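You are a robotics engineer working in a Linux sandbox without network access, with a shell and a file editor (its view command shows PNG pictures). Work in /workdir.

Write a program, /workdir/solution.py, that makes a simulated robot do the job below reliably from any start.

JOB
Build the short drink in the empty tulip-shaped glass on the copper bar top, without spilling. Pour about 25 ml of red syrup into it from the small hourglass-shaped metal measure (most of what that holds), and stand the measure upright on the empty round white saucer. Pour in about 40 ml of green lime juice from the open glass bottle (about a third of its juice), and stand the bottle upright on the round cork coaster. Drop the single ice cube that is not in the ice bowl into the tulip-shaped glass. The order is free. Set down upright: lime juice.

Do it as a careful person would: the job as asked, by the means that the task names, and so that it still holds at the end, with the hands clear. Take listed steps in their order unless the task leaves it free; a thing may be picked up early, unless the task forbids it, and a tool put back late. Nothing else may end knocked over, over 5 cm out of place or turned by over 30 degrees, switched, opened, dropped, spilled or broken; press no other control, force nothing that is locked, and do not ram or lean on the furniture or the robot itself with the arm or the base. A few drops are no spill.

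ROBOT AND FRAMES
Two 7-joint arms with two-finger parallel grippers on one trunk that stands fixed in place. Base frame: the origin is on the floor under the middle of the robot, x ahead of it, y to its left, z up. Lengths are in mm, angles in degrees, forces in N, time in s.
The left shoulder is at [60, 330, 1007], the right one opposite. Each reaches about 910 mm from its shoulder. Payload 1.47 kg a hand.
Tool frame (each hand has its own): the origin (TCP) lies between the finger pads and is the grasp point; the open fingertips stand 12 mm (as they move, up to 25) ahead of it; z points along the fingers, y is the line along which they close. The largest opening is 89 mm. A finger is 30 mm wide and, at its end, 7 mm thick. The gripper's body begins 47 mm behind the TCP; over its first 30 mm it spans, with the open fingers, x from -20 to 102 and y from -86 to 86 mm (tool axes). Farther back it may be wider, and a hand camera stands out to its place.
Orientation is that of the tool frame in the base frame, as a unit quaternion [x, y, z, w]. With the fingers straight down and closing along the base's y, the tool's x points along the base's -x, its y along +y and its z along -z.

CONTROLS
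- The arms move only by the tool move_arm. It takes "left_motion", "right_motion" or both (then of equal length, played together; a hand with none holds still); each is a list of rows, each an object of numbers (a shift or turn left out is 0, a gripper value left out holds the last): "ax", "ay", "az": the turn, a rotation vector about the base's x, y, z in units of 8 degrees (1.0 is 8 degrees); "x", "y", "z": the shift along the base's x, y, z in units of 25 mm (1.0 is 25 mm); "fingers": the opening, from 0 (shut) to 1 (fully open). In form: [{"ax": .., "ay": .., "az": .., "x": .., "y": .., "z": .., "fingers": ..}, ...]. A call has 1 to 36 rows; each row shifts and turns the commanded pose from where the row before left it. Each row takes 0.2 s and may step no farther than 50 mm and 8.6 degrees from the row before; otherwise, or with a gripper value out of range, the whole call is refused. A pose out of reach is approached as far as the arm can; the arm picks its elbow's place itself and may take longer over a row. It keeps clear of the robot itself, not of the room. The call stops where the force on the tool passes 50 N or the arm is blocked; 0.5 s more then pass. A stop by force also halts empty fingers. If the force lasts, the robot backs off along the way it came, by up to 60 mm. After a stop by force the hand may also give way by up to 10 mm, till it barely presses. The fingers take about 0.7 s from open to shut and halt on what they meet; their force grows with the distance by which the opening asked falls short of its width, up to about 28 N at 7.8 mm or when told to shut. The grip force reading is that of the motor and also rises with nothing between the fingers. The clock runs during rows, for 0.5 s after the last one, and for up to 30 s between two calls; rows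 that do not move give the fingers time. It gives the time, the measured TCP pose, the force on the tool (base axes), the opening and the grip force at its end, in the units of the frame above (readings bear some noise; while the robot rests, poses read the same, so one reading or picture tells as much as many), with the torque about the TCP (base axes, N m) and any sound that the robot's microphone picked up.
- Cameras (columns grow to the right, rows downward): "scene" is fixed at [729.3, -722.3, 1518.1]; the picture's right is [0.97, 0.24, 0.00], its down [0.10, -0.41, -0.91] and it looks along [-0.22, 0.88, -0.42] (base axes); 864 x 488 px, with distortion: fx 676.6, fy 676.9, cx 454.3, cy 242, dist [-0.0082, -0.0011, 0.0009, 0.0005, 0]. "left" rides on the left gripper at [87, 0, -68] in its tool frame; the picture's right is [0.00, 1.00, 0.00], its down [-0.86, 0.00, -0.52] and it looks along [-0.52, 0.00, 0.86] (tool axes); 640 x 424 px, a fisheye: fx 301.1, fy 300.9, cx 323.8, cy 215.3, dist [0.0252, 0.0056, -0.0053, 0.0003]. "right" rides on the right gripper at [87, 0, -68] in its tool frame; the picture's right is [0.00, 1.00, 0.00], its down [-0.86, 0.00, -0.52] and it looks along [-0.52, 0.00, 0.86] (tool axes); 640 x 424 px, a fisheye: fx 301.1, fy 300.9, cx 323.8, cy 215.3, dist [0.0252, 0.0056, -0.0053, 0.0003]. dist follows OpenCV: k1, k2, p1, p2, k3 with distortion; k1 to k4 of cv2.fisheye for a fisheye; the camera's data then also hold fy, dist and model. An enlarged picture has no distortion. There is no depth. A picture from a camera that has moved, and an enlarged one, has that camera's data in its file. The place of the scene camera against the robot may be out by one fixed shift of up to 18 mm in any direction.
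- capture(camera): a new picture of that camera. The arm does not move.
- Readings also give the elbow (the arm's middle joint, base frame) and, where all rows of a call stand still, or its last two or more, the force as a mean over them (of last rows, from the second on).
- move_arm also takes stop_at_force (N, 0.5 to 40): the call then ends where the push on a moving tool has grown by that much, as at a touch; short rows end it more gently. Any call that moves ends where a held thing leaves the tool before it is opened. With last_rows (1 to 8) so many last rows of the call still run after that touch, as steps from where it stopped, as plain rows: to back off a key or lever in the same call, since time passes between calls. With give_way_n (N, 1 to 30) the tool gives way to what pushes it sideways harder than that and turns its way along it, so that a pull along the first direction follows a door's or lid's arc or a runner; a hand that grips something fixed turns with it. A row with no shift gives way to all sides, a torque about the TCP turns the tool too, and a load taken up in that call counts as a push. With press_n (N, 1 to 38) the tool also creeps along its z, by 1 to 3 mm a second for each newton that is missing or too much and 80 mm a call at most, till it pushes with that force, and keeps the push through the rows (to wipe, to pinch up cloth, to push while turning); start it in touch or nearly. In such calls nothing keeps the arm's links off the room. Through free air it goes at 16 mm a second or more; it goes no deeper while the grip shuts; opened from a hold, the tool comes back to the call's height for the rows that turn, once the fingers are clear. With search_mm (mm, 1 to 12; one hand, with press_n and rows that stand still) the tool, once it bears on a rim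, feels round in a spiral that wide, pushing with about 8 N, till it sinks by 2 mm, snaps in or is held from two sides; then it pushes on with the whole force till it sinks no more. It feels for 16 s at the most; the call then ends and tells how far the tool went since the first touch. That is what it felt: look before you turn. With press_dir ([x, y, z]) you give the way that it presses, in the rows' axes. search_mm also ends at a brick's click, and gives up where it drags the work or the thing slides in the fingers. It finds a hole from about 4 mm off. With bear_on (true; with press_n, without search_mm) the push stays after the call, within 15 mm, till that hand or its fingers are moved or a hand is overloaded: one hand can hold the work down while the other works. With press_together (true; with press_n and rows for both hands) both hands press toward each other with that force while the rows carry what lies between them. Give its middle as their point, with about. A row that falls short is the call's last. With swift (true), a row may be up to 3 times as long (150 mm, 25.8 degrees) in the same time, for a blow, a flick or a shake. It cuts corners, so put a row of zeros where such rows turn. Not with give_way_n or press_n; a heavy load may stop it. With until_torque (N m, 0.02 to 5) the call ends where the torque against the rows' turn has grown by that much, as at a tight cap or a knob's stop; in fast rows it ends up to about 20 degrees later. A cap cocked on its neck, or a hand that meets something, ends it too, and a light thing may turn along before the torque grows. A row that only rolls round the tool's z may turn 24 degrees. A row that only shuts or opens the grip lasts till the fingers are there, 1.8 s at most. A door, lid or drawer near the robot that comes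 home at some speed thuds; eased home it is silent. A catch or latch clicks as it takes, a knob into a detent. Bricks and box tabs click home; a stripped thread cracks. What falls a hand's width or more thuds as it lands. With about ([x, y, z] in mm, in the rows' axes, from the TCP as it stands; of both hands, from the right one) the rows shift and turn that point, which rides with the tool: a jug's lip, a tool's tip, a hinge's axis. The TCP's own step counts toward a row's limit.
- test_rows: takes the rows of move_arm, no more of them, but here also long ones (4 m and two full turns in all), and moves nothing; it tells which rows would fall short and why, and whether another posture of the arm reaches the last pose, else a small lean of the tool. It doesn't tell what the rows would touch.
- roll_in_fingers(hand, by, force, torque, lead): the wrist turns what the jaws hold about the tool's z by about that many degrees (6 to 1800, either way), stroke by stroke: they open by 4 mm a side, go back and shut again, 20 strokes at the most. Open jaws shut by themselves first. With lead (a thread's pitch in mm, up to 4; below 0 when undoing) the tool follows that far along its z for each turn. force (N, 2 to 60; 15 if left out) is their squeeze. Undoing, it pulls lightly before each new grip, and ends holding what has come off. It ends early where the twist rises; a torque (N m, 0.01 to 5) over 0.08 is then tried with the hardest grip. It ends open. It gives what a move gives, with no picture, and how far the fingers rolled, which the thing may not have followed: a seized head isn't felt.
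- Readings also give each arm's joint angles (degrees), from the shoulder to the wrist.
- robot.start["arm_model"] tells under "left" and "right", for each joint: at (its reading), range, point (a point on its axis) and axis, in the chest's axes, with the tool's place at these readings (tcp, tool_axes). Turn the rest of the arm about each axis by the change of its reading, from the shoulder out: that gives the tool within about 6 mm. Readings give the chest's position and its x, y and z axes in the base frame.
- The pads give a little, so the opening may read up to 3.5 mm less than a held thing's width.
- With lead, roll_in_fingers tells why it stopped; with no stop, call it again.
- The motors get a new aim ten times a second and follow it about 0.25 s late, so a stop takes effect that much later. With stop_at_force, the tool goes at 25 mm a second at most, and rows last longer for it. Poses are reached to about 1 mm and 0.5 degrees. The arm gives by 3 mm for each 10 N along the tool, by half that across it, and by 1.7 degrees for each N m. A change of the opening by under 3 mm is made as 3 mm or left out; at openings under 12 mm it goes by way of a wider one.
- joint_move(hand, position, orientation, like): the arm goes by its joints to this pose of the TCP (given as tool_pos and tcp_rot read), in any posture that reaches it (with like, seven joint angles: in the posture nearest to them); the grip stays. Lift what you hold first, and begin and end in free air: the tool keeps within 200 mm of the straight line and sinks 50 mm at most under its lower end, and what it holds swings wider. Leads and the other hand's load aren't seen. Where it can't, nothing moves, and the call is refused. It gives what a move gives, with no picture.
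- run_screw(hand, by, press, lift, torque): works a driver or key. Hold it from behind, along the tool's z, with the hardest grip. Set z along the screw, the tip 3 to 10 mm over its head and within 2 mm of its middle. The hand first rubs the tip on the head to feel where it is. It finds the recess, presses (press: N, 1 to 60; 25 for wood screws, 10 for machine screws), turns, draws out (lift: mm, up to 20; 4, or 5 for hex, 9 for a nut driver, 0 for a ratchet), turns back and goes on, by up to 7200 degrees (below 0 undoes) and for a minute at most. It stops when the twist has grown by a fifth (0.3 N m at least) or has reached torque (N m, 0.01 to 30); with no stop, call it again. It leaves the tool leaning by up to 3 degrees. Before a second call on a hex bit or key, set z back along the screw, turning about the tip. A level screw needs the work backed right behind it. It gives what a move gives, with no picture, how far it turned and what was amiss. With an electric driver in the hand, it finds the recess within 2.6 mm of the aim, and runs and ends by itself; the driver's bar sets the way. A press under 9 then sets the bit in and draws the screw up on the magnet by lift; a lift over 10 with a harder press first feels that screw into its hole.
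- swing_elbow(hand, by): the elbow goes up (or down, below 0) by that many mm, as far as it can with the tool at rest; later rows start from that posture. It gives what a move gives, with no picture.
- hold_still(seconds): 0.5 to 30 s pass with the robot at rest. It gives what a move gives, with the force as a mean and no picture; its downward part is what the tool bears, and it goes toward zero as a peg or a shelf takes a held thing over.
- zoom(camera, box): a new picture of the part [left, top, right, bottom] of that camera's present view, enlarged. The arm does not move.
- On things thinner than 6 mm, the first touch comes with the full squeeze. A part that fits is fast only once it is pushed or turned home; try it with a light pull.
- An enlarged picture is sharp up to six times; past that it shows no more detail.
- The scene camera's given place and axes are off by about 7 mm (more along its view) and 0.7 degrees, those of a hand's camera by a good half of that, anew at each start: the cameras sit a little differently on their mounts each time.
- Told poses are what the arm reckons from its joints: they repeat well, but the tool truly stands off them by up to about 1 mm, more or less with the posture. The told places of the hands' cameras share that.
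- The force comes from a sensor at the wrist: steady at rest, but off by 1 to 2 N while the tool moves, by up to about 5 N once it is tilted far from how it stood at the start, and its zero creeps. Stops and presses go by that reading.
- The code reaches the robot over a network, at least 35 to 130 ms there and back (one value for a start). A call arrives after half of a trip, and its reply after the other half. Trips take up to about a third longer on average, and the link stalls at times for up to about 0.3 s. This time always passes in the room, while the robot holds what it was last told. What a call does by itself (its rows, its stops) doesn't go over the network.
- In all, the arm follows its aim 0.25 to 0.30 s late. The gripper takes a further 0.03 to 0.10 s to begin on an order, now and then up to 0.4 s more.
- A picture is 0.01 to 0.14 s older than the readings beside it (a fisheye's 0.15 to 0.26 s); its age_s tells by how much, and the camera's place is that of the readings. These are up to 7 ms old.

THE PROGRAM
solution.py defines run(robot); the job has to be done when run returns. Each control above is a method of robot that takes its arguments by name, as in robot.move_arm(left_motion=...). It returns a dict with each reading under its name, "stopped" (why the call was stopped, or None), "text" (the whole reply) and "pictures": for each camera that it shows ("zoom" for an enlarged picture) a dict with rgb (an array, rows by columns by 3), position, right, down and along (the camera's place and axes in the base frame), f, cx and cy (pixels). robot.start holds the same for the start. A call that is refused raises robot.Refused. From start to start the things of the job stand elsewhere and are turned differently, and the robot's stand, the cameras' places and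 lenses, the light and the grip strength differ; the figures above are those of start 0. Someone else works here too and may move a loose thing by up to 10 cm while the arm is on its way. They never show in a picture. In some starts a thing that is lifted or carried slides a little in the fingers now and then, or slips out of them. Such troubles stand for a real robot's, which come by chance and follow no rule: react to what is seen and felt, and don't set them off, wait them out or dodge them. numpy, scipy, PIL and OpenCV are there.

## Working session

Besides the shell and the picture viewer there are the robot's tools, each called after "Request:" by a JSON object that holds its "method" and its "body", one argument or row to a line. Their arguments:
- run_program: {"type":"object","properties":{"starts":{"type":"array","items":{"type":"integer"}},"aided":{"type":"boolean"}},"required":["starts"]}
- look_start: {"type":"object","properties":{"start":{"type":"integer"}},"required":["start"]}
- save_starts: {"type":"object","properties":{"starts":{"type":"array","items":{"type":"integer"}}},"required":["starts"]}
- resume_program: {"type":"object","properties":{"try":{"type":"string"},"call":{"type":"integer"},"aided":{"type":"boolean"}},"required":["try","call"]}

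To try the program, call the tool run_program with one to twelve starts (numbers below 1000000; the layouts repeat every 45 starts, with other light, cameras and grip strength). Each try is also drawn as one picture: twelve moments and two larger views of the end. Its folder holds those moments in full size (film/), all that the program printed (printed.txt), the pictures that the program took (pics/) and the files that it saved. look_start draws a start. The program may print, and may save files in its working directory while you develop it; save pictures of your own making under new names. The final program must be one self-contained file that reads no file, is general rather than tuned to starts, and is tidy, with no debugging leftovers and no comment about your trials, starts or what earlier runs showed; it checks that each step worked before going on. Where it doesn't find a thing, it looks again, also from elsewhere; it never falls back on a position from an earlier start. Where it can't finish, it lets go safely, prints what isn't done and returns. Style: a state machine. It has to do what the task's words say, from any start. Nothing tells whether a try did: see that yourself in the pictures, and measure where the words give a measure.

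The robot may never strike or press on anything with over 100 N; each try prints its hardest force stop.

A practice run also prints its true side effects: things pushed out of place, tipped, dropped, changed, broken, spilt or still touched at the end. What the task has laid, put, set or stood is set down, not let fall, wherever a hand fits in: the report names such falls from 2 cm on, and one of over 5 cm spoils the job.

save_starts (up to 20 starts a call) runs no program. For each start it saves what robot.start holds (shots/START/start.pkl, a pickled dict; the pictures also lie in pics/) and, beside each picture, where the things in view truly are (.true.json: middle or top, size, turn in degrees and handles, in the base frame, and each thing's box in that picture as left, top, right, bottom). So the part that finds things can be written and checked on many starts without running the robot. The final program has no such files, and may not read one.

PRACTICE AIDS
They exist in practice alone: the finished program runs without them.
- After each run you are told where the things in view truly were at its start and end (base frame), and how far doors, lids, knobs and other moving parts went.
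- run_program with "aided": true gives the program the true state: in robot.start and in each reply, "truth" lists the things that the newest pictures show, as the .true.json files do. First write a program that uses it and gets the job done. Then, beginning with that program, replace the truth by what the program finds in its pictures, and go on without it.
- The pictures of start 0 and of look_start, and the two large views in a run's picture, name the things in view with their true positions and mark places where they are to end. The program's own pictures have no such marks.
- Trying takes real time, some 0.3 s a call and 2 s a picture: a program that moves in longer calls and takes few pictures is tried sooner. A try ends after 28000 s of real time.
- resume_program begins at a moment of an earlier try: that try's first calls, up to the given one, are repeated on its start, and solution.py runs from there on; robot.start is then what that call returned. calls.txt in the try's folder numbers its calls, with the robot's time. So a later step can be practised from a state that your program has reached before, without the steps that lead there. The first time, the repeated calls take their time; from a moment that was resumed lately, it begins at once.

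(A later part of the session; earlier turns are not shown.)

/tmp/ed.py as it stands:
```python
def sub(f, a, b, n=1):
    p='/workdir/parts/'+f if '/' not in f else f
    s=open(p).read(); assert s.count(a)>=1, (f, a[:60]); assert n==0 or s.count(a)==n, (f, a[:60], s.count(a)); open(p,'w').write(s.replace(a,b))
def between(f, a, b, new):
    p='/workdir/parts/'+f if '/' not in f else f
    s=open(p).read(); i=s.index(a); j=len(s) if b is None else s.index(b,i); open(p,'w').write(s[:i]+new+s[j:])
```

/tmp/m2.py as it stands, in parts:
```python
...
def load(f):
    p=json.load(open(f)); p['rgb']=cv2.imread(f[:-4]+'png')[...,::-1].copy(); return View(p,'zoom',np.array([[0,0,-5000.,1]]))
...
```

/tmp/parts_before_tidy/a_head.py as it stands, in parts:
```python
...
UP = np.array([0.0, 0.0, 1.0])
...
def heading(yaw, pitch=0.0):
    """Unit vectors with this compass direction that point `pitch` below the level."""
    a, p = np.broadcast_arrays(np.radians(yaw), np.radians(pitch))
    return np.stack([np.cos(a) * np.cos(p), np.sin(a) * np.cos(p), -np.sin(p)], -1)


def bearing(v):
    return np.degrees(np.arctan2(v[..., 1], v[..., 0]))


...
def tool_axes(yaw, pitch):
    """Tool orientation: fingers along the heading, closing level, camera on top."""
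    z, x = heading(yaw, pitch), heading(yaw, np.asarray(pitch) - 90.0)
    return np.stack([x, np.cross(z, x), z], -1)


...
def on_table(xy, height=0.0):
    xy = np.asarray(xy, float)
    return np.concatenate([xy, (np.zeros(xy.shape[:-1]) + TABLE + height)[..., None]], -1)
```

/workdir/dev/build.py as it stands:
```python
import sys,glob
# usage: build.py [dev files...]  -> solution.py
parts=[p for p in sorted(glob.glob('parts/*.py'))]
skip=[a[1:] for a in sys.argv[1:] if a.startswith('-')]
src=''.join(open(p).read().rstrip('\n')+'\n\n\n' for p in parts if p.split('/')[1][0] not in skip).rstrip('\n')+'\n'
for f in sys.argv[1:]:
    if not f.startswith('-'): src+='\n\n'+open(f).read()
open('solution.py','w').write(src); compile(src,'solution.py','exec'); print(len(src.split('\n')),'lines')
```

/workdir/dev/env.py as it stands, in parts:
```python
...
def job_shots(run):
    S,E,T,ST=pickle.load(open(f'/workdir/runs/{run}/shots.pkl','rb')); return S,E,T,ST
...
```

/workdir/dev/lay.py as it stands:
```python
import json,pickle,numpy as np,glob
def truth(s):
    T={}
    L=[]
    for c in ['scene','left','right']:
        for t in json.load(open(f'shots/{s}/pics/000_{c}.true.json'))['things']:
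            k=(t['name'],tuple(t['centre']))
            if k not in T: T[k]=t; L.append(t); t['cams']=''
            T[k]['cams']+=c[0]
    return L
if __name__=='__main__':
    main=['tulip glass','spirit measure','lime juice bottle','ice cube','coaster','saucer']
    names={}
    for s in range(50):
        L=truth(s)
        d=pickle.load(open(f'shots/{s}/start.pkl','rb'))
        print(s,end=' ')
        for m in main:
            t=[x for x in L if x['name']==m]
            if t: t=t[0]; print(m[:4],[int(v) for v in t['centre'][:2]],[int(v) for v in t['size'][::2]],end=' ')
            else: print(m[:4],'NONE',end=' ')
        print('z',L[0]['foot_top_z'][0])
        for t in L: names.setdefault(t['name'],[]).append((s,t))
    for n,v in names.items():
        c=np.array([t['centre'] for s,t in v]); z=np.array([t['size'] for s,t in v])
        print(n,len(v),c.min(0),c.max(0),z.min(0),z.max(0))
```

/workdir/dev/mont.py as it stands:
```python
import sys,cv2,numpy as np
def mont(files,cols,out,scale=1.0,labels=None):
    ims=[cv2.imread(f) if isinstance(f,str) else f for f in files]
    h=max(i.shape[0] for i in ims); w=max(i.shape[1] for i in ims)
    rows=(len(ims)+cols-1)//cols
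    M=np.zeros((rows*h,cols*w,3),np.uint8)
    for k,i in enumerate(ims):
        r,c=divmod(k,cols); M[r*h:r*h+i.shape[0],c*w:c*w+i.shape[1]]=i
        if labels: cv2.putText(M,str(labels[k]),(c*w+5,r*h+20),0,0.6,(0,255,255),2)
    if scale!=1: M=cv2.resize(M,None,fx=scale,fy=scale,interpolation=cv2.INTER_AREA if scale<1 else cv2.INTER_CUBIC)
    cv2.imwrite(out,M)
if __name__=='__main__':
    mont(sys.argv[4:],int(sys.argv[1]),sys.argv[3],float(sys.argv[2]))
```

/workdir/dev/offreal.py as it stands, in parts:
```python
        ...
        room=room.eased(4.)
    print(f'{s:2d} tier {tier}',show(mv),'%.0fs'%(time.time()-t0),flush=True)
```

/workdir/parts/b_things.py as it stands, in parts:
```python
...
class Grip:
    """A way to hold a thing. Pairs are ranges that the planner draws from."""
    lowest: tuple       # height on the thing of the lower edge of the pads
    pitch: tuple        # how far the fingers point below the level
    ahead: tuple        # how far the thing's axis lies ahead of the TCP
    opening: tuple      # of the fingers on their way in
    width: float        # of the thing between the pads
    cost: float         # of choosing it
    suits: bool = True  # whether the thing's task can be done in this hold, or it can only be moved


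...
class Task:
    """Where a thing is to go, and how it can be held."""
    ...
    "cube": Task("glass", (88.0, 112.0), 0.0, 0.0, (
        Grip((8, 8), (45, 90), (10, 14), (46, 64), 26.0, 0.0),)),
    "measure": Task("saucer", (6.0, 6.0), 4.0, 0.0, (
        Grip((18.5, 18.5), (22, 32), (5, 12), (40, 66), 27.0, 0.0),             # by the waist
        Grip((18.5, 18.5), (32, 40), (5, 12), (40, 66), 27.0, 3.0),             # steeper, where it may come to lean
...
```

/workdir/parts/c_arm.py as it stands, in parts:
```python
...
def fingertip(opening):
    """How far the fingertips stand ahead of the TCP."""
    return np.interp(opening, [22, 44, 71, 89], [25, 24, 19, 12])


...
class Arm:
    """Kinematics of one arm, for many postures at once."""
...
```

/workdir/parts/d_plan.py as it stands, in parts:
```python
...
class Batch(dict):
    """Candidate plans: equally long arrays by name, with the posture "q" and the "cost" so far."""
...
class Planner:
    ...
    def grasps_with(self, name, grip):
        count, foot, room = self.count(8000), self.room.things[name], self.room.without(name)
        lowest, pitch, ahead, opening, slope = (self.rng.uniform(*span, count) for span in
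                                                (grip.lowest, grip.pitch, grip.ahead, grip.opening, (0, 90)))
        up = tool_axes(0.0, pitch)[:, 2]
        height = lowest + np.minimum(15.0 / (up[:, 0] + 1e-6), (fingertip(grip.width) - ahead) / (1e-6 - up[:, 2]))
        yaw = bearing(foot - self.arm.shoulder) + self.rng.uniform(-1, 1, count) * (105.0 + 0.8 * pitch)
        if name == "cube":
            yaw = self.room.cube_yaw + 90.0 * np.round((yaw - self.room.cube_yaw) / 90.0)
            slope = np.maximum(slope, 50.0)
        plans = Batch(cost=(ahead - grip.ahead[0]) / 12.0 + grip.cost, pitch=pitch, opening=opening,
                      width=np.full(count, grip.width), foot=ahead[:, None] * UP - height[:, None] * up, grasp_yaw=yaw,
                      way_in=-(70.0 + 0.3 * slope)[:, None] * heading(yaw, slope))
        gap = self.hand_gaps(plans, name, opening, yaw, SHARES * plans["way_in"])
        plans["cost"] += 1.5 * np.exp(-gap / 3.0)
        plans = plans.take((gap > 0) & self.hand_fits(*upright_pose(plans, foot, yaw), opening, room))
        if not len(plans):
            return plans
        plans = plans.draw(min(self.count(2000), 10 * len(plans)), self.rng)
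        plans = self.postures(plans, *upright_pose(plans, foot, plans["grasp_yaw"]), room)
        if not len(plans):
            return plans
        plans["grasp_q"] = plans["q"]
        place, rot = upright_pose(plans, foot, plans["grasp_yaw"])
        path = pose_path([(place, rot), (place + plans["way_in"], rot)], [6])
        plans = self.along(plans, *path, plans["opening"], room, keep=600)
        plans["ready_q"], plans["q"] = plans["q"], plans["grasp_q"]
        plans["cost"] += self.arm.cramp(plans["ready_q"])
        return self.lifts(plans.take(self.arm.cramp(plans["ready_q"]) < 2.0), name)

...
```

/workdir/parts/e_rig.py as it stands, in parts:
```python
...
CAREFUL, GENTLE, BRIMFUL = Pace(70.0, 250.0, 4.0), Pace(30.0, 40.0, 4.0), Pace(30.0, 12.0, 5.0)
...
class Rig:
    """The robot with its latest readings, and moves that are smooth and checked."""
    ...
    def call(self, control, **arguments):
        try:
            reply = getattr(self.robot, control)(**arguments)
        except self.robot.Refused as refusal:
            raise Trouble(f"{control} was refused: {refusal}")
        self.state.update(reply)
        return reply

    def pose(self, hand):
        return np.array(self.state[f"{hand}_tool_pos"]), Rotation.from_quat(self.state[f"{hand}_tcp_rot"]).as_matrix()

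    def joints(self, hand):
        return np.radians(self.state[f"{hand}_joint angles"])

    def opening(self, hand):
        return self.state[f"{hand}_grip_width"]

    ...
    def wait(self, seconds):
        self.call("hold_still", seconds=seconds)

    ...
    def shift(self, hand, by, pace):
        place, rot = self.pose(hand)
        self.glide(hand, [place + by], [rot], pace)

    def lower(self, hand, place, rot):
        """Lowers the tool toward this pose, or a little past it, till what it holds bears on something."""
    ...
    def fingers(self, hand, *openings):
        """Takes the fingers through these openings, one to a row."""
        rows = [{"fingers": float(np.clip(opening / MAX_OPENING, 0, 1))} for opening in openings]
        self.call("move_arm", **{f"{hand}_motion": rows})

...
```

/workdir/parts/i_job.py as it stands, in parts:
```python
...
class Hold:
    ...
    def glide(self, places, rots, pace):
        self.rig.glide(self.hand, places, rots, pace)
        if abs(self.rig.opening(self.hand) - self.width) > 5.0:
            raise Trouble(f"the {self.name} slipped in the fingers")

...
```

View /workdir/view/a.png

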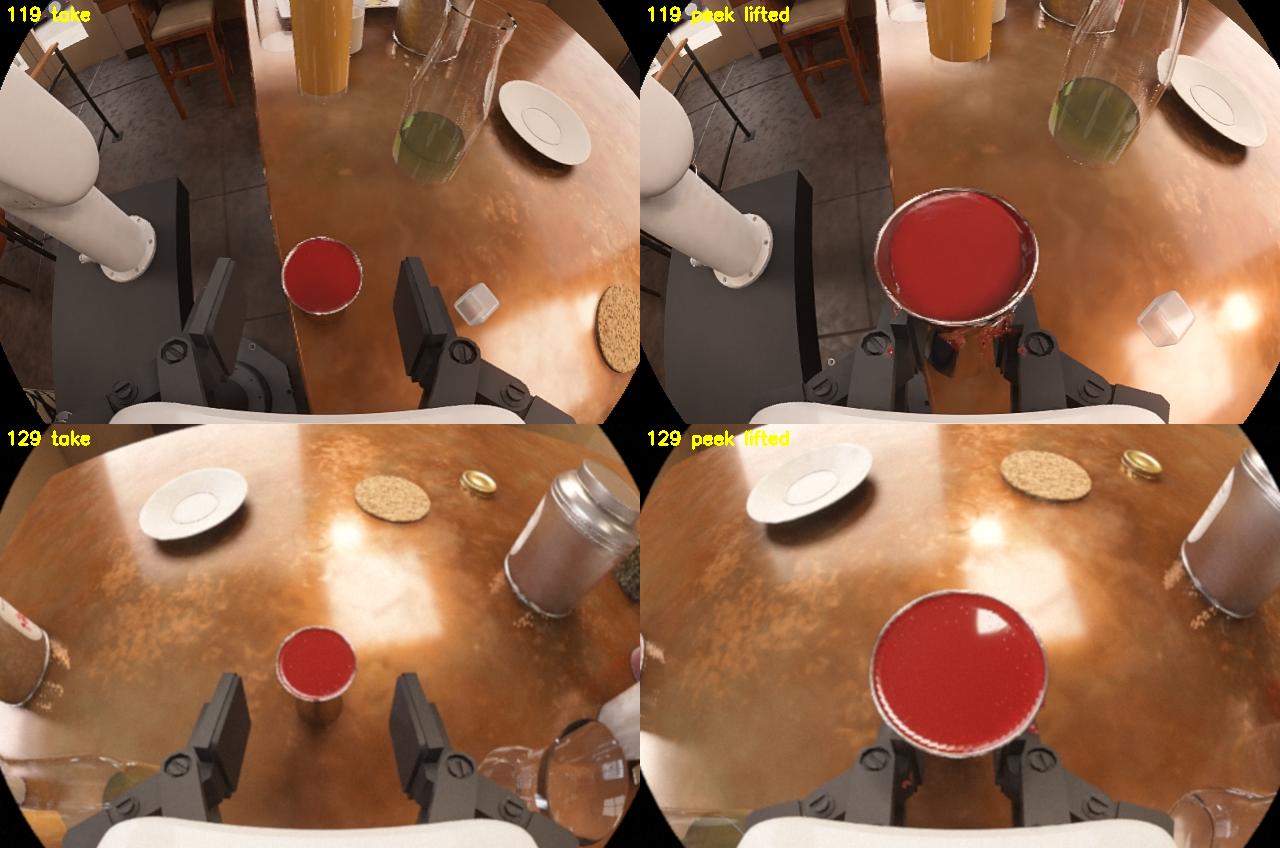

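```bash
cd /workdir; cat > dev/x_lift.py <<'EOF'
import pickle, json
np.set_printoptions(precision=1, suppress=True, linewidth=200)
def run(robot):
    V = json.load(open('/workdir/dev/variant.json')); hand = V['hand']
    s0 = pickle.load(open('/workdir/shots/0/start.pkl', 'rb'))
    robot.start = {**s0, **robot.hold_still(seconds=0.5)}
    Arm.__init__ = lambda *a: None
    rig = Rig(robot); foot = on_table(V['foot']); log = open('log.txt', 'w')
    def peek(tag):
        r = rig.call('capture', camera=hand); t = [t for t in r['truth'] if t['name'] == 'spirit measure']
        p, R = rig.pose(hand)
        if t: print(tag, 't%.1f' % r['clock'], 'tilt', t[0]['tilt'], 'mid', (t[0]['centre']-p)@R-mid[0], 'w %.1f F %.0f' % (rig.opening(hand), rig.state[hand+'_gripper_force']), 'force', np.array(rig.state[hand+'_wrist_force']), file=log, flush=True)
    yaw = bearing(rig.pose(hand)[1][:, 1]) + 90.0; mid = [0]
    for pitch, lowest, ahead in V['grips']:
        rot = tool_axes(yaw, pitch); up = tool_axes(0.0, pitch)[2]
        height = lowest + min(15.0 / (up[0] + 1e-6), (fingertip(27.0) - ahead) / (1e-6 - up[2]))
        place = foot + height * UP - ahead * rot[:, 2]; mid[0] = (foot + 44 * UP - place) @ rot
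        print('grip', pitch, lowest, ahead, place, file=log)
        rig.glide(hand, [place + 90 * UP - 25 * heading(yaw)], [rot], CAREFUL)
        rig.glide(hand, [place], [rot], CAREFUL)
        w = V.get('width', 27.0)
        rig.fingers(hand, *np.arange(w + 9.0, w - 9.0, -3.2), 0.0, 0.0); peek('closed')
        for by in V['lifts']:
            rig.shift(hand, np.array(by, float), BRIMFUL); peek(f'moved {by}')
        for s in V['waits']: rig.wait(s); peek('waited')
        rig.glide(hand, [place + 5 * UP], [rot], BRIMFUL); rig.lower(hand, place, rot); rig.fingers(hand, w + 3, w + 7, 66, 66); peek('released')
        t = [t for t in rig.state['truth'] if t['name'] == 'spirit measure'][0]; foot = on_table(t['centre'][:2])
        rig.glide(hand, [place + 90 * UP - 25 * heading(yaw)], [rot], CAREFUL)
EOF
python3 - <<'EOF'
exec(open('/workdir/dev/env.py').read())
S,E,T,ST=job_shots('066_start119'); print(S[-1]['hold'], T['spirit measure'])
f=S[-1]['hold'][2]['foot']; up=tool_axes(0.,S[-1]['hold'][2]['pitch'])[2]; h=-f[0]/up[0]; print('height',h,'ahead',f[2]+h*up[2])
for s in (120,121,125,126,127,128,129,130):
    S,E,T,ST=job_shots(f'066_start{s}'); f=S[-1]['hold'][2]['foot']; p=S[-1]['hold'][2]['pitch']; up=tool_axes(0.,p)[2]; h=-f[0]/up[0]; print(s,'p %.1f height %.1f ahead %.1f'%(p,h,f[2]+h*up[2]))
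EOF
echo '{"hand":"left","foot":[381.5,140.8],"grips":[[32,18.5,7]],"lifts":[[0,0,4],[0,0,6],[0,0,15],[0,0,40],[30,0,0]],"waits":[2,5]}' > dev/variant.json; python3 dev/build.py -f -g -h -i dev/x_lift.py
```

```text
('measure', 'left', {'foot': array([-30.7,   0. ,  27.5]), 'pitch': np.float64(31.815803177328696)}) {'name': 'spirit measure', 'centre': [381.0, 139.0, 1003.0], 'size': [44.0, 42.0, 88.0], 'yaw': -34.0, 'tilt': 14, 'foot_top_z': [954.0, 1052.0]}
height 36.152285622875226 ahead 8.418953772356275
120 p 26.1 height 35.2 ahead 6.7
121 p 24.5 height 35.0 ahead 6.2
125 p 27.3 height 35.4 ahead 8.9
126 p 28.1 height 35.5 ahead 7.7
127 p 31.1 height 36.0 ahead 7.7
128 p 31.1 height 36.0 ahead 7.2
129 p 31.8 height 36.1 ahead 11.9
130 p 27.6 height 35.4 ahead 7.9
1086 lines
```

Request:
{"method": "resume_program", "body": {
  "try": "066_start119",
  "call": 107,
  "aided": true
}}

```text
start 119: the program crashed; ended at 152 s after 4 calls; force stops 0; side effects: jigger is still touched; picture: runs/067_start119/film.png
truly, at the start (base frame, mm): spirit measure middle [382.0, 141.0, 984.0], turned -33.0 degrees; tulip glass middle [457.0, -48.0, 995.0], turned 167.0 degrees; saucer middle [715.0, 280.0, 950.0], turned -123.0 degrees; lime juice bottle middle [518.0, 259.0, 1025.0], turned 41.0 degrees; coaster middle [686.0, 10.0, 943.0], turned -66.0 degrees; ice cube middle [503.0, 103.0, 952.0], turned -158.0 degrees; mint sprig middle [438.0, 390.0, 1106.0], turned 64.0 degrees; long mocktail middle [438.0, 390.0, 1018.0], turned 90.0 degrees; bottle cap middle [406.0, 516.0, 1106.0], turned 100.0 degrees; nozzle cap middle [525.0, -288.0, 1113.0], turned 90.0 degrees; nozzle cap middle [489.0, 486.0, 1113.0], turned 90.0 degrees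; juice cup middle [472.0, -182.0, 975.0], turned 90.0 degrees; hibiscus syrup bottle middle [525.0, -288.0, 1021.0], turned 90.0 degrees; glass bottle middle [406.0, 516.0, 1025.0], turned 100.0 degrees; cocktail strainer middle [418.0, -271.0, 947.0], turned 90.0 degrees; tea syrup bottle middle [489.0, 486.0, 1021.0], turned 90.0 degrees
truly, at the end (base frame, mm): spirit measure middle [382.0, 141.0, 984.0], turned -33.0 degrees; tulip glass middle [457.0, -48.0, 995.0], turned 167.0 degrees; saucer middle [715.0, 280.0, 950.0], turned -123.0 degrees; lime juice bottle middle [518.0, 259.0, 1025.0], turned 41.0 degrees; coaster middle [686.0, 10.0, 943.0], turned -66.0 degrees; ice cube middle [503.0, 103.0, 952.0], turned -158.0 degrees; long mocktail middle [438.0, 390.0, 1018.0], turned 90.0 degrees; mint sprig middle [438.0, 390.0, 1106.0], turned 64.0 degrees; juice cup middle [472.0, -182.0, 975.0], turned 90.0 degrees; tea carafe middle [460.0, -660.0, 1065.0], turned 90.0 degrees; steel straw middle [435.0, -780.0, 1043.0], turned 108.0 degrees; steel straw middle [440.0, -788.0, 1043.0], turned -38.0 degrees; steel straw middle [415.0, -810.0, 1044.0], turned -144.0 degrees; tea syrup bottle middle [489.0, 486.0, 1021.0], turned 90.0 degrees; glass bottle middle [406.0, 516.0, 1025.0], turned 100.0 degrees; shaker top middle [450.0, -535.0, 1004.0], turned 90.0 degrees
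Traceback (most recent call last):
  File "solution.py", line 1079, in run
    rig.fingers(hand, *np.arange(w + 9.0, w - 9.0, -3.2), 0.0, 0.0); peek('closed')
                                                                     ~~~~^^^^^^^^^^
  File "solution.py", line 1069, in peek
    if t: print(tag, 't%.1f' % r['clock'], 'tilt', t[0]['tilt'], 'mid', (t[0]['centre']-p)@R-mid[0], 'w %.1f F %.0f' % (rig.opening(hand), rig.state[hand+'_gripper_force']), 'force', np.array(rig.state[hand+'_wrist_force']), file=log, flush=True)
                               ~^^^^^^^^^
KeyError: 'clock'
```

```bash
cd /workdir; cat $(ls -d runs/* | tail -1)/log.txt
```

```text
grip 32 18.5 7 [380.2 135.  979.9]
```

```bash
cd /workdir; sed -i "s/r\['clock'\]/rig.state['clock']/" dev/x_lift.py; echo '{"hand":"left","foot":[381.0,141.0],"grips":[[31.8,18.5,6.4]],"lifts":[[0,0,4],[0,0,6],[0,0,15],[0,0,40],[30,0,0]],"waits":[2,5]}' > dev/variant.json; python3 dev/build.py -f -g -h -i dev/x_lift.py
```

```text
1086 lines
```

Request:
{"method": "resume_program", "body": {
  "try": "066_start119",
  "call": 107,
  "aided": true
}}

```text
start 119: the program ran to its end; ended at 190 s after 23 calls; force stops 0; side effects: none; picture: runs/068_start119/film.png
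truly, at the start (base frame, mm): spirit measure middle [382.0, 141.0, 984.0], turned -33.0 degrees; tulip glass middle [457.0, -48.0, 995.0], turned 167.0 degrees; saucer middle [715.0, 280.0, 950.0], turned -123.0 degrees; lime juice bottle middle [518.0, 259.0, 1025.0], turned 41.0 degrees; coaster middle [686.0, 10.0, 943.0], turned -66.0 degrees; ice cube middle [503.0, 103.0, 952.0], turned -158.0 degrees; mint sprig middle [438.0, 390.0, 1106.0], turned 64.0 degrees; long mocktail middle [438.0, 390.0, 1018.0], turned 90.0 degrees; bottle cap middle [406.0, 516.0, 1106.0], turned 100.0 degrees; nozzle cap middle [525.0, -288.0, 1113.0], turned 90.0 degrees; nozzle cap middle [489.0, 486.0, 1113.0], turned 90.0 degrees; juice cup middle [472.0, -182.0, 975.0], turned 90.0 degrees; hibiscus syrup bottle middle [525.0, -288.0, 1021.0], turned 90.0 degrees; glass bottle middle [406.0, 516.0, 1025.0], turned 100.0 degrees; cocktail strainer middle [418.0, -271.0, 947.0], turned 90.0 degrees; tea syrup bottle middle [489.0, 486.0, 1021.0], turned 90.0 degrees
truly, at the end (base frame, mm): spirit measure middle [381.0, 141.0, 984.0], turned -34.0 degrees; tulip glass middle [457.0, -48.0, 995.0], turned 167.0 degrees; saucer middle [715.0, 280.0, 950.0], turned -123.0 degrees; lime juice bottle middle [518.0, 259.0, 1025.0], turned 41.0 degrees; coaster middle [686.0, 10.0, 943.0], turned -66.0 degrees; ice cube middle [503.0, 103.0, 952.0], turned -158.0 degrees; mint sprig middle [438.0, 390.0, 1106.0], turned 64.0 degrees; long mocktail middle [438.0, 390.0, 1018.0], turned 90.0 degrees; juice cup middle [472.0, -182.0, 975.0], turned 90.0 degrees; tea carafe middle [460.0, -660.0, 1065.0], turned 90.0 degrees; steel straw middle [435.0, -780.0, 1043.0], turned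 108.0 degrees; steel straw middle [440.0, -788.0, 1043.0], turned -38.0 degrees; steel straw middle [415.0, -810.0, 1044.0], turned -144.0 degrees; shaker top middle [450.0, -535.0, 1004.0], turned 90.0 degrees; highball glass middle [630.0, -635.0, 1018.0], turned 90.0 degrees; nozzle cap middle [489.0, 486.0, 1113.0], turned 90.0 degrees
```

```bash
cd /workdir; cat $(ls -d runs/* | tail -1)/log.txt
```

```text
grip 31.8 18.5 6.4 [379.8 135.7 979.5]
closed t151.8 tilt 0 mid [-0.1  0.7  0.3] w 28.0 F 27 force [ 1.1 -0.1  0.6]
moved [0, 0, 4] t154.0 tilt 0 mid [0.2 0.7 0.7] w 28.0 F 27 force [ 1.   0.1 -0.3]
moved [0, 0, 6] t156.4 tilt 0 mid [-0.4 -0.2  0.8] w 28.0 F 27 force [ 0.9 -0.2 -0.4]
moved [0, 0, 15] t159.9 tilt 0 mid [0.4 0.7 0.9] w 28.0 F 27 force [ 0.8  0.2 -0.4]
moved [0, 0, 40] t165.1 tilt 0 mid [0.1 0.3 0.8] w 28.0 F 27 force [ 1.   0.  -0.4]
moved [30, 0, 0] t169.8 tilt 0 mid [-0.1 -0.1  0.4] w 28.0 F 27 force [ 0.9  0.  -0.2]
waited t172.4 tilt 0 mid [-0.  -0.1  0.5] w 28.0 F 27 force [1.  0.2 0.1]
waited t178.0 tilt 0 mid [-0.  -0.1  0.5] w 28.0 F 27 force [ 1.1 -0.1 -0.4]
released t187.8 tilt 0 mid [-0.   0.8  0.4] w 66.0 F 0 force [1.  0.  0.5]
```

```bash
cd /workdir; cat > dev/x_lift2.py <<'EOF'
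import pickle, json
np.set_printoptions(precision=1, suppress=True, linewidth=200)
def run(robot):
    V = json.load(open('/workdir/dev/variant.json')); hand = V['hand']
    s0 = pickle.load(open('/workdir/shots/0/start.pkl', 'rb'))
    robot.start = {**s0, **robot.start}
    Arm.__init__ = lambda *a: None
    rig = Rig(robot); foot = on_table(V['foot']); log = open('log.txt', 'w')
    place, rot = rig.pose(hand); mid = (foot + 44 * UP - place) @ rot
    def peek(tag):
        r = rig.call('capture', camera=hand); t = [t for t in r['truth'] if t['name'] == 'spirit measure']
        p, R = rig.pose(hand)
        if t: print(tag, 't%.1f' % rig.state['clock'], 'tilt', t[0]['tilt'], 'mid', (t[0]['centre']-p)@R-mid, 'w %.1f F %.0f' % (rig.opening(hand), rig.state[hand+'_gripper_force']), 'force', np.array(rig.state[hand+'_wrist_force']), file=log, flush=True)
    for by in V['lifts']:
        rig.shift(hand, np.array(by, float), BRIMFUL); peek(f'moved {by}')
    for s in V['waits']: rig.wait(s); peek('waited')
EOF
echo '{"hand":"left","foot":[381.6,141.0],"lifts":[[0,0,25],[0,0,40],[30,0,0]],"waits":[2,5]}' > dev/variant.json; python3 dev/build.py -f -g -h -i dev/x_lift2.py
```

```text
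1074 lines
```

Request:
{"method": "resume_program", "body": {
  "try": "066_start119",
  "call": 109,
  "aided": true
}}

```text
start 119: the program ran to its end; ended at 173 s after 10 calls; force stops 0; side effects: jigger is still touched; picture: runs/069_start119/film.png
truly, at the start (base frame, mm): spirit measure middle [382.0, 141.0, 984.0], turned -33.0 degrees; tulip glass middle [457.0, -48.0, 995.0], turned 167.0 degrees; saucer middle [715.0, 280.0, 950.0], turned -123.0 degrees; lime juice bottle middle [518.0, 259.0, 1025.0], turned 41.0 degrees; coaster middle [686.0, 10.0, 943.0], turned -66.0 degrees; ice cube middle [503.0, 103.0, 952.0], turned -158.0 degrees; mint sprig middle [438.0, 390.0, 1106.0], turned 64.0 degrees; long mocktail middle [438.0, 390.0, 1018.0], turned 90.0 degrees; bottle cap middle [406.0, 516.0, 1106.0], turned 100.0 degrees; nozzle cap middle [525.0, -288.0, 1113.0], turned 90.0 degrees; nozzle cap middle [489.0, 486.0, 1113.0], turned 90.0 degrees; juice cup middle [472.0, -182.0, 975.0], turned 90.0 degrees; hibiscus syrup bottle middle [525.0, -288.0, 1021.0], turned 90.0 degrees; glass bottle middle [406.0, 516.0, 1025.0], turned 100.0 degrees; cocktail strainer middle [418.0, -271.0, 947.0], turned 90.0 degrees; tea syrup bottle middle [489.0, 486.0, 1021.0], turned 90.0 degrees
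truly, at the end (base frame, mm): spirit measure middle [411.0, 141.0, 1049.0], turned -34.0 degrees; tulip glass middle [457.0, -48.0, 995.0], turned 167.0 degrees; saucer middle [715.0, 280.0, 950.0], turned -123.0 degrees; lime juice bottle middle [518.0, 259.0, 1025.0], turned 41.0 degrees; coaster middle [686.0, 10.0, 943.0], turned -66.0 degrees; ice cube middle [503.0, 103.0, 952.0], turned -158.0 degrees; long mocktail middle [438.0, 390.0, 1018.0], turned 90.0 degrees; mint sprig middle [438.0, 390.0, 1106.0], turned 64.0 degrees; juice cup middle [472.0, -182.0, 975.0], turned 90.0 degrees; tea carafe middle [460.0, -660.0, 1065.0], turned 90.0 degrees; steel straw middle [435.0, -780.0, 1043.0], turned 108.0 degrees; steel straw middle [440.0, -788.0, 1043.0], turned -38.0 degrees; tea syrup bottle middle [489.0, 486.0, 1021.0], turned 90.0 degrees; nozzle cap middle [489.0, 486.0, 1113.0], turned 90.0 degrees; steel straw middle [415.0, -810.0, 1044.0], turned -144.0 degrees; glass bottle middle [406.0, 516.0, 1025.0], turned 100.0 degrees
```

```bash
cd /workdir; cat $(ls -d runs/* | tail -1)/log.txt
```

```text
moved [0, 0, 25] t154.5 tilt 0 mid [-0.6 -0.3  0.3] w 27.2 F 27 force [ 1.1  0.5 -0.2]
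moved [0, 0, 40] t159.8 tilt 0 mid [-0.2 -0.3  0.2] w 27.2 F 27 force [ 1.3  0.1 -0.3]
moved [30, 0, 0] t164.4 tilt 0 mid [ 0.1 -0.6 -0.1] w 27.2 F 27 force [ 1.1  0.1 -0.3]
waited t167.1 tilt 0 mid [ 0.1 -0.5  0. ] w 27.2 F 27 force [ 1.3  0.  -0.3]
waited t172.7 tilt 0 mid [ 0.1 -0.5  0. ] w 27.2 F 27 force [0.9 0.1 0.1]
```

```bash
cd /workdir; export OMP_NUM_THREADS=1 OPENBLAS_NUM_THREADS=1; grep -H "in hand" runs/*/log.txt | grep -v "tilt [012] " | cut -c1-150 | head -30; grep -H "sunk\|slipped" runs/*/log.txt runs/*/printed.txt | grep -v "sunk -\?[0-3]\.[0-9]" | cut -c1-140 | head -20; cat > /tmp/m4.py <<'EOF'
exec(open('/workdir/dev/env.py').read())
import json
ims=[];lab=[]
for d in ('051_start101','065_start112'):
    fs=sorted(glob.glob(f'runs/{d}/pics/*zoom.json')); F=[json.load(open(f))['f'] for f in fs]
    ks=[i for i in range(1,len(fs)) if np.allclose(json.load(open(fs[i]))['position'],json.load(open(fs[i-1]))['position'],atol=1) and F[i]<0.8*F[i-1]]
    for k in ks: ims.append(cv2.resize(cv2.imread(fs[k][:-4]+'png'),(320,320),interpolation=cv2.INTER_AREA)); lab.append(d[-3:]+' '+fs[k][-13:-10])
mont(ims,4,'/workdir/view/a.png',1.0,lab)
EOF
python3 /tmp/m4.py
```

```text
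runs/043_start19/log.txt: 512 #139 t216.1    in hand deliver tilt 3 middle off [-1.8 -0.9 -0. ] w 26.5 F 24
runs/043_start20/log.txt: 641 #169 t273.2    in hand stand tilt 6 middle off [-1.9 -0.3  1.8] w 26.5 F 25
runs/043_start21/log.txt: 517 #133 t214.9    in hand stand tilt 5 middle off [-0.  -0.7  1.5] w 26.4 F 19
runs/044_start27/log.txt: 374 #109 t158.2    in hand bring tilt 10 middle off [-5.8  0.1  5.3] w 30.0 F 16
runs/044_start27/log.txt: 401 #112 t171.5    in hand pour tilt 11 middle off [-2.1  0.3  5.2] w 27.6 F 22
runs/044_start27/log.txt: 439 #125 t193.2    in hand deliver tilt 10 middle off [-1.8 -0.4  5.6] w 27.6 F 22
runs/044_start27/log.txt: 455 #128 t211.0    in hand stand tilt 11 middle off [-1.4 -0.1  5.6] w 27.6 F 22
runs/044_start27/log.txt: 699 #196 t342.6    in hand stand tilt 3 middle off [-3.5 -0.3  1.1] w 68.4 F 23
runs/044_start29/log.txt: 384 #108 t168.1    in hand pour tilt 3 middle off [ 2.4 -0.2  3.7] w 27.3 F 26
runs/044_start29/log.txt: 421 #122 t191.6    in hand deliver tilt 8 middle off [2.4 0.2 5.5] w 26.7 F 24
runs/044_start29/log.txt: 441 #126 t213.0    in hand stand tilt 19 middle off [ 3.  -0.2  9.9] w 25.5 F 27
runs/044_start29/log.txt: 747 #198 t351.4    in hand stand tilt 4 middle off [-13.7  -0.4   3.7] w 68.4 F 28
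runs/045_start33/log.txt: 514 #127 t197.7    in hand deliver tilt 3 middle off [-2.4 -0.3  1.9] w 26.4 F 23
runs/045_start33/log.txt: 555 #131 t224.8    in hand stand tilt 4 middle off [-1.   0.3  0.8] w 26.0 F 23
runs/046_start38/log.txt: 739 #120 t201.5    in hand stand tilt 4 middle off [-0.1  0.9  1.8] w 27.5 F 26
runs/046_start39/log.txt: 668 #121 t183.4    in hand deliver tilt 5 middle off [ 0.3 -0.3  1.6] w 27.2 F 22
runs/046_start39/log.txt: 731 #125 t204.5    in hand stand tilt 5 middle off [-0.2 -0.5  1.7] w 27.2 F 21
runs/046_start43/log.txt: 733 #121 t181.7    in hand deliver tilt 3 middle off [1.1 0.8 0.9] w 43.2 F 21
runs/046_start43/log.txt: 799 #125 t201.5    in hand stand tilt 7 middle off [1.  5.  1.3] w 41.3 F 21
runs/047_start53/log.txt: 695 #126 t222.7    in hand stand tilt 12 middle off [1.1 1.  5.3] w 26.4 F 24
runs/047_start83/log.txt: 668 #126 t199.5    in hand deliver tilt 3 middle off [-0.6  0.4  0.3] w 27.2 F 25
runs/047_start83/log.txt: 708 #129 t218.2    in hand stand tilt 6 middle off [-0.4  0.7  0.7] w 26.9 F 24
runs/047_start89/log.txt: 750 #141 t232.4    in hand deliver tilt 3 middle off [ 0.2 -2.1  1. ] w 43.2 F 26
runs/047_start89/log.txt: 785 #144 t248.5    in hand stand tilt 3 middle off [ 0.4 -2.5  0.4] w 43.2 F 26
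runs/049_start82/log.txt:1163 #416 t694.7    in hand deliver tilt 179 middle off [0.9 0.2 2.9] w 26.0 F 28
runs/049_start82/log.txt:1173 #419 t703.1    in hand drop tilt 179 middle off [1.  0.1 3. ] w 26.0 F 27
runs/066_start119/log.txt: 576 #112 t155.6    in hand lifted tilt 14 middle off [-6.5  1.   0.8] w 28.0 F 28
runs/044_start26/log.txt: 520 #165 t264.2    sunk 5.7 true 8.2
runs/046_start42/log.txt:1036 #160 t289.9    sunk 4.5 true 0.2
runs/046_start43/log.txt:1009 #161 t264.2    sunk -4.3 true -1.0
runs/046_start44/log.txt:1676 #278 t481.9    sunk 4.6 true -0.0
runs/049_start82/log.txt: 954 #315 t546.0   TROUBLE the cube slipped in the fingers
runs/049_start82/printed.txt:Setback in state DELIVER: the cube slipped in the fingers.
runs/051_start101/printed.txt:Setback in state POUR: the bottle has sunk in the fingers.
runs/065_start112/printed.txt:Setback in state POUR: the bottle has sunk in the fingers.
```

View /workdir/view/a.png

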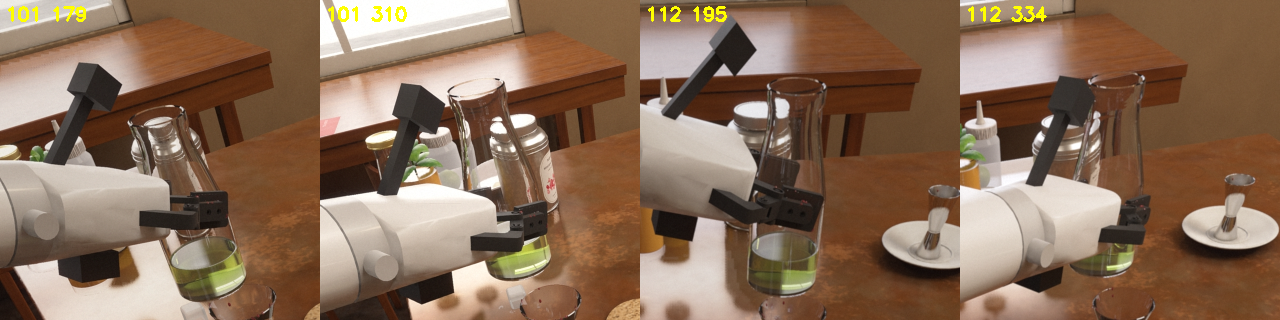

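```bash
cd /workdir; export OMP_NUM_THREADS=1 OPENBLAS_NUM_THREADS=1; python3 - <<'EOF'
import glob,re,pickle,numpy as np
rows=[]
for f in sorted(glob.glob('runs/04[3-9]*/log.txt')):
    L=open(f).read().split('\n'); p=None; cur=None; T=[]
    for l in L:
        m=re.search(r' plan .*?m[LR]P\S+( +\S+\])? w(\d+) p(\d+)',l)
        if m and p is None: p=(int(m.group(3)),int(m.group(2)))
        m=re.search(r'(TAKE|BRING|POUR|DELIVER|STAND) (\w+)',l)
        if m: cur=m.group(2)
        m=re.search(r'in hand (\w+) tilt (\d+).* w (\S+)',l)
        if m and cur=='measure' and len(T)<4: T.append(f'{m.group(1)[0]}{m.group(2)}')
    if p and T: rows.append((p,f.split('/')[1],T))
for r in sorted(rows): print(r[0],r[1][:3]+r[1][9:],*r[2],end=' | ')
print()
try:
    J=pickle.load(open('runs/044_start27/joints.pkl','rb'))
    for n,c,k,st in J[104:113]: print(n,c,[(round(s[3],1),round(s[4])) for s in st.values()])
except Exception as e: print(e)
EOF
cat runs/063*/log.txt | grep -v "^$" | cut -c1-140 | head -12
```

```text
(25, 27) 04632 s0 b0 p0 d0 | (27, 27) 04534 p0 d1 s0 b0 | (27, 27) 04642 p0 d1 s1 b0 | (28, 27) 04641 p0 d1 s1 b0 | (28, 27) 04750 p0 d1 s1 b1 | (29, 27) 04533 p2 d3 s4 b0 | (32, 27) 04319 p2 d3 s2 s0 | (32, 27) 04320 p2 d2 s6 s0 | (32, 27) 04435 p0 d1 s0 b1 | (32, 27) 04636 p0 d1 s1 b1 | (33, 27) 04426 p0 d0 s0 b0 | (33, 27) 04766 p1 d1 s1 b0 | (34, 27) 04321 p0 d0 s5 s0 | (34, 27) 04530 p1 d2 s1 b0 | (36, 27) 04322 p1 d0 s1 s0 | (36, 27) 04531 p0 d1 s1 b0 | (36, 27) 04782 p0 d0 s0 b0 | (37, 27) 04324 p0 d0 s0 s0 | (37, 27) 04638 p0 d0 s4 b0 | (37, 27) 04774 p1 d2 s2 b0 | (37, 27) 04783 p0 d3 s6 b1 | (38, 27) 04640 p1 d0 s2 b0 | (38, 27) 04753 p0 d0 s12 b0 | (39, 27) 04427 p11 d10 s11 b1 | (39, 27) 04429 p3 d8 s19 b0 | (39, 27) 04528 p0 d0 s1 b0 | (39, 27) 04637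 p0 d0 s1 b0 | (40, 27) 04314 p0 d0 s1 s0 | (40, 27) 04639 p0 d5 s5 b0 | (55, 43) 04789 p2 d3 s3 b0 | (57, 43) 04643 p1 d3 s7 b0 | (59, 43) 04788 p1 d2 s2 b0 | (64, 43) 04644 p1 b0 p0 d0 | 
105 hold_still [(62.0, 0), (88.8, 0)]
106 capture [(62.0, 0), (88.8, 0)]
107 move_arm [(62.0, 0), (88.8, 0)]
108 move_arm [(28.9, 22), (88.8, 0)]
109 move_arm [(30.0, 16), (88.8, 0)]
110 move_arm [(29.6, 23), (88.8, 0)]
111 move_arm [(27.6, 23), (88.8, 0)]
112 move_arm [(27.6, 22), (88.8, 0)]
113 joint_move [(27.6, 23), (88.8, 0)]
   2 #96 t102.9 TAKE
  14 #107 t119.5    confirm measure match 0.54 off [ 0.9 -1. ] err [ 0.3 -1.4]
  21 #110 t126.0 BRING measure left width 27.9
```

```bash
cd /workdir; export OMP_NUM_THREADS=1 OPENBLAS_NUM_THREADS=1; cp -r parts /tmp/parts_v2; cat > /tmp/e3.py <<'EOF'
exec(open('/tmp/ed.py').read())
sub('b_things.py','''    cost: float         # of choosing it
''','''    cost: tuple         # of choosing it, at the least and at the most pitch
''')
sub('b_things.py','(46, 64), 26.0, 0.0),)),','(46, 64), 26.0, (0, 0)),)),')
between('b_things.py','''        Grip((18.5, 18.5), (22, 32)''','''}
''','''        Grip((18.5, 18.5), (17, 28), (5, 12), (40, 66), 27.0, (0, 2)),          # by the waist
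        Grip((18.5, 18.5), (28, 40), (5, 12), (40, 66), 27.0, (2, 6)),          # steeper, where it may come to lean
        Grip((64, 66), (8, 70), (7, 13), (58, 72), 43.0, (12, 12)),             # by the rim
        Grip((66, 66), (60, 90), (6, 12), (58, 72), 43.0, (13, 13), False))),
    "bottle": Task("coaster", (6.0, 6.0), 8.0, 30.0, (
        Grip((38, 48), (9, 25), (4, 9), (89, 89), 71.0, (0, 0)),                # by the body
        Grip((132, 132), (0, 90), (4, 11), (66, 80), 50.0, (1, 1), False))),    # by the neck
''')
sub('d_plan.py','''        plans = Batch(cost=(ahead - grip.ahead[0]) / 12.0 + grip.cost, pitch=pitch, opening=opening,
                      width=np.full(count, grip.width), foot=ahead[:, None] * UP - height[:, None] * up, grasp_yaw=yaw,
                      way_in=-(70.0 + 0.3 * slope)[:, None] * heading(yaw, slope))
''','''        plans = Batch(cost=(ahead - grip.ahead[0]) / 12.0 + np.interp(pitch, grip.pitch, grip.cost), pitch=pitch,
                      opening=opening, width=np.full(count, grip.width), grasp_yaw=yaw,
                      foot=ahead[:, None] * UP - height[:, None] * up,
                      way_in=-(70.0 + 0.3 * slope)[:, None] * heading(yaw, slope))
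''')
EOF
python3 /tmp/e3.py; (timeout 560 python3 dev/offreal.py $(seq 0 2 44) > /tmp/o1.txt &  timeout 560 python3 dev/offreal.py $(seq 1 2 43) > /tmp/o2.txt; wait); sort -n /tmp/o1.txt /tmp/o2.txt | cut -c1-150
```

```text
 0 tier 0 mRP>S w27 p23 c8.5 | bRP>S w71 p20 c8.5 | cR>S w26 p75 c4.3 20s
 1 tier 0 mLP>S w27 p23 c5.5 | bLP>S w71 p19 c5.8 | cR>S w26 p49 c3.6 23s
 2 tier 0 mLP>S w27 p22 c8.9 | bLP>S w71 p14 c6.9 | cL>S w26 p58 c3.6 21s
 3 tier 0 bR>[563  10] w71 p20 c1.8 | mLP>S w27 p18 c8.8 | bLP>S w71 p9 c6.5 | cR>S w26 p49 c3.8 50s
 4 tier 0 mLP>S w27 p21 c7.0 | bRP>S w71 p10 c6.4 | cR>S w26 p47 c3.5 22s
 5 tier 0 mRP>S w27 p20 c5.4 | bRP>S w71 p21 c5.8 | cR>S w26 p47 c4.3 16s
 6 tier 0 mLP>S w27 p32 c9.5 | bLP>S w71 p19 c5.9 | cL>S w26 p59 c3.7 20s
 7 tier 0 mRP>S w27 p18 c6.7 | bLP>S w71 p20 c6.5 | cR>S w26 p62 c3.8 22s
 8 tier 0 mLP>S w27 p28 c10.7 | bLP>S w71 p19 c6.1 | cR>S w26 p45 c3.9 20s
 9 tier 0 bL>[557  90] w71 p15 c1.3 | mLP>S w27 p18 c7.4 | bLP>[557   0] w71 p14 c4.0 | cL>S w26 p48 c3.7 | bR>S w50 p14 c6.0 73s
10 tier 0 mLP>S w27 p26 c8.1 | bLP>S w71 p17 c6.4 | cR>S w26 p49 c3.9 20s
11 tier 0 bL>[661 331] w50 p65 c2.2 | mLP>S w27 p17 c5.2 | bLP>[571 331] w71 p9 c4.6 | cR>S w26 p47 c3.5 | bR>S w50 p23 c4.5 63s
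12 tier 0 mLP>S w27 p21 c6.8 | bLP>S w71 p23 c8.1 | cL>S w26 p58 c3.8 23s
13 tier 0 mLP>S w27 p34 c10.0 | bLP>S w71 p18 c6.5 | cL>S w26 p66 c4.1 22s
14 tier 0 mLP>S w27 p17 c7.1 | bRP>S w71 p23 c7.0 | cL>S w26 p48 c3.8 25s
15 tier 0 mLP>S w27 p18 c6.9 | bRP>S w71 p17 c6.6 | cR>S w26 p47 c3.5 24s
16 tier 0 mLP>S w27 p19 c5.2 | bLP>S w71 p21 c6.3 | cL>S w26 p45 c4.0 23s
17 tier 0 mLP>S w27 p18 c7.1 | bLP>[569 -87] w71 p16 c4.0 | cR>S w26 p51 c6.6 | bR>S w50 p21 c7.4 26s
18 tier 0 mLP>[561 -78] w27 p19 c5.8 | bRP>S w71 p19 c7.2 | cR>S w26 p55 c3.6 | mL>S w27 p17 c3.9 41s
19 tier 0 mLP>S w27 p21 c6.6 | bLP>S w71 p12 c6.0 | cR>S w26 p52 c3.6 22s
20 tier 0 bL>[557 -26] w50 p49 c2.2 | mLP>S w27 p18 c7.2 | bLP>S w71 p14 c5.8 | cR>S w26 p47 c4.3 39s
21 tier 0 mLP>S w27 p29 c7.6 | bLP>S w71 p12 c7.1 | cL>S w26 p84 c4.0 15s
22 tier 0 mLP>S w27 p21 c6.7 | bLP>S w71 p19 c10.4 | cL>S w26 p48 c3.9 18s
23 tier 0 mRP>S w27 p23 c5.5 | bRP>S w71 p17 c5.9 | cR>S w26 p49 c3.8 18s
24 tier 0 mLP>S w27 p32 c12.6 | bLP>S w71 p16 c6.4 | cL>S w26 p63 c3.9 20s
25 tier 0 mLP>S w27 p24 c8.6 | bLP>S w71 p20 c8.5 | cL>S w26 p53 c4.3 22s
26 tier 0 mLP>S w27 p18 c6.4 | bLP>S w71 p12 c6.5 | cL>S w26 p47 c3.8 21s
27 tier 0 mLP>S w27 p21 c8.3 | bRP>S w71 p18 c5.8 | cL>S w26 p56 c3.8 21s
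28 tier 0 mLP>S w27 p18 c6.4 | bLP>S w71 p18 c7.5 | cL>S w26 p78 c9.2 17s
29 tier 0 mLP>S w27 p18 c5.5 | bLP>S w71 p17 c6.4 | cL>S w26 p52 c3.8 20s
30 tier 0 mRP>S w27 p17 c7.1 | bRP>S w71 p18 c6.2 | cL>S w26 p63 c3.9 23s
31 tier 0 mRP>S w27 p18 c7.1 | bRP>S w71 p22 c7.8 | cR>S w26 p46 c3.8 19s
32 tier 1 bR>[556 -92] w71 p13 c1.1 | mLP>S w27 p17 c17.2 | bLP>S w71 p16 c5.4 | cR>S w26 p45 c3.8 100s
33 tier 0 mLP>S w27 p30 c10.5 | bLP>S w71 p18 c6.3 | cR>S w26 p54 c3.7 21s
34 tier 0 bR>[678 115] w50 p35 c2.1 | mLP>S w27 p17 c7.9 | bLP>S w71 p14 c6.7 | cR>S w26 p55 c3.7 50s
35 tier 0 mLP>S w27 p18 c10.9 | bLP>S w71 p12 c5.5 | cL>S w26 p48 c3.9 22s
36 tier 0 mLP>S w27 p17 c7.5 | bLP>S w71 p17 c5.3 | cR>S w26 p46 c4.4 21s
37 tier 0 mLP>S w27 p19 c9.2 | bLP>S w71 p14 c6.6 | cL>S w26 p47 c3.7 21s
39 tier 0 mLP>S w27 p18 c7.8 | bLP>S w71 p18 c6.1 | cL>S w26 p65 c4.0 20s
```

```bash
cd /workdir; export OMP_NUM_THREADS=1 OPENBLAS_NUM_THREADS=1; sed -i "s/'%.0fs'%(time.time()-t0),flush=True)/'%.0fs'%(time.time()-t0),'%d MB'%(__import__('resource').getrusage(0).ru_maxrss\/1024),flush=True)/" dev/offreal.py; (timeout 560 python3 dev/offreal.py 40 42 44 38 > /tmp/o1.txt &  timeout 560 python3 dev/offreal.py 41 43 32 > /tmp/o2.txt; wait); cat /tmp/o1.txt /tmp/o2.txt | cut -c1-170
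```

```text
40 tier 0 mLP>S w27 p28 c7.2 | bLP>S w71 p15 c5.8 | cR>S w26 p63 c4.2 22s 298 MB
42 tier 0 mLP>S w27 p30 c9.6 | bLP>S w71 p12 c6.0 | cL>S w26 p63 c4.1 24s 300 MB
44 tier 0 mLP>S w43 p54 c17.9 | bLP>S w71 p17 c6.3 | cL>S w26 p59 c3.9 18s 300 MB
38 tier 0 mLP>S w27 p21 c6.6 | bLP>S w71 p13 c6.6 | cR>S w26 p47 c3.6 20s 300 MB
41 tier 0 mLP>S w27 p17 c5.7 | bLP>S w71 p23 c9.8 | cR>S w26 p50 c3.9 22s 286 MB
43 tier 0 mLP>S w43 p58 c20.2 | bLP>S w71 p17 c6.4 | cL>S w26 p50 c3.6 43s 286 MB
32 tier 1 bR>[556 -92] w71 p18 c1.2 | mLP>S w27 p18 c17.1 | bLP>S w71 p13 c5.3 | cR>S w26 p47 c3.8 91s 417 MB
```

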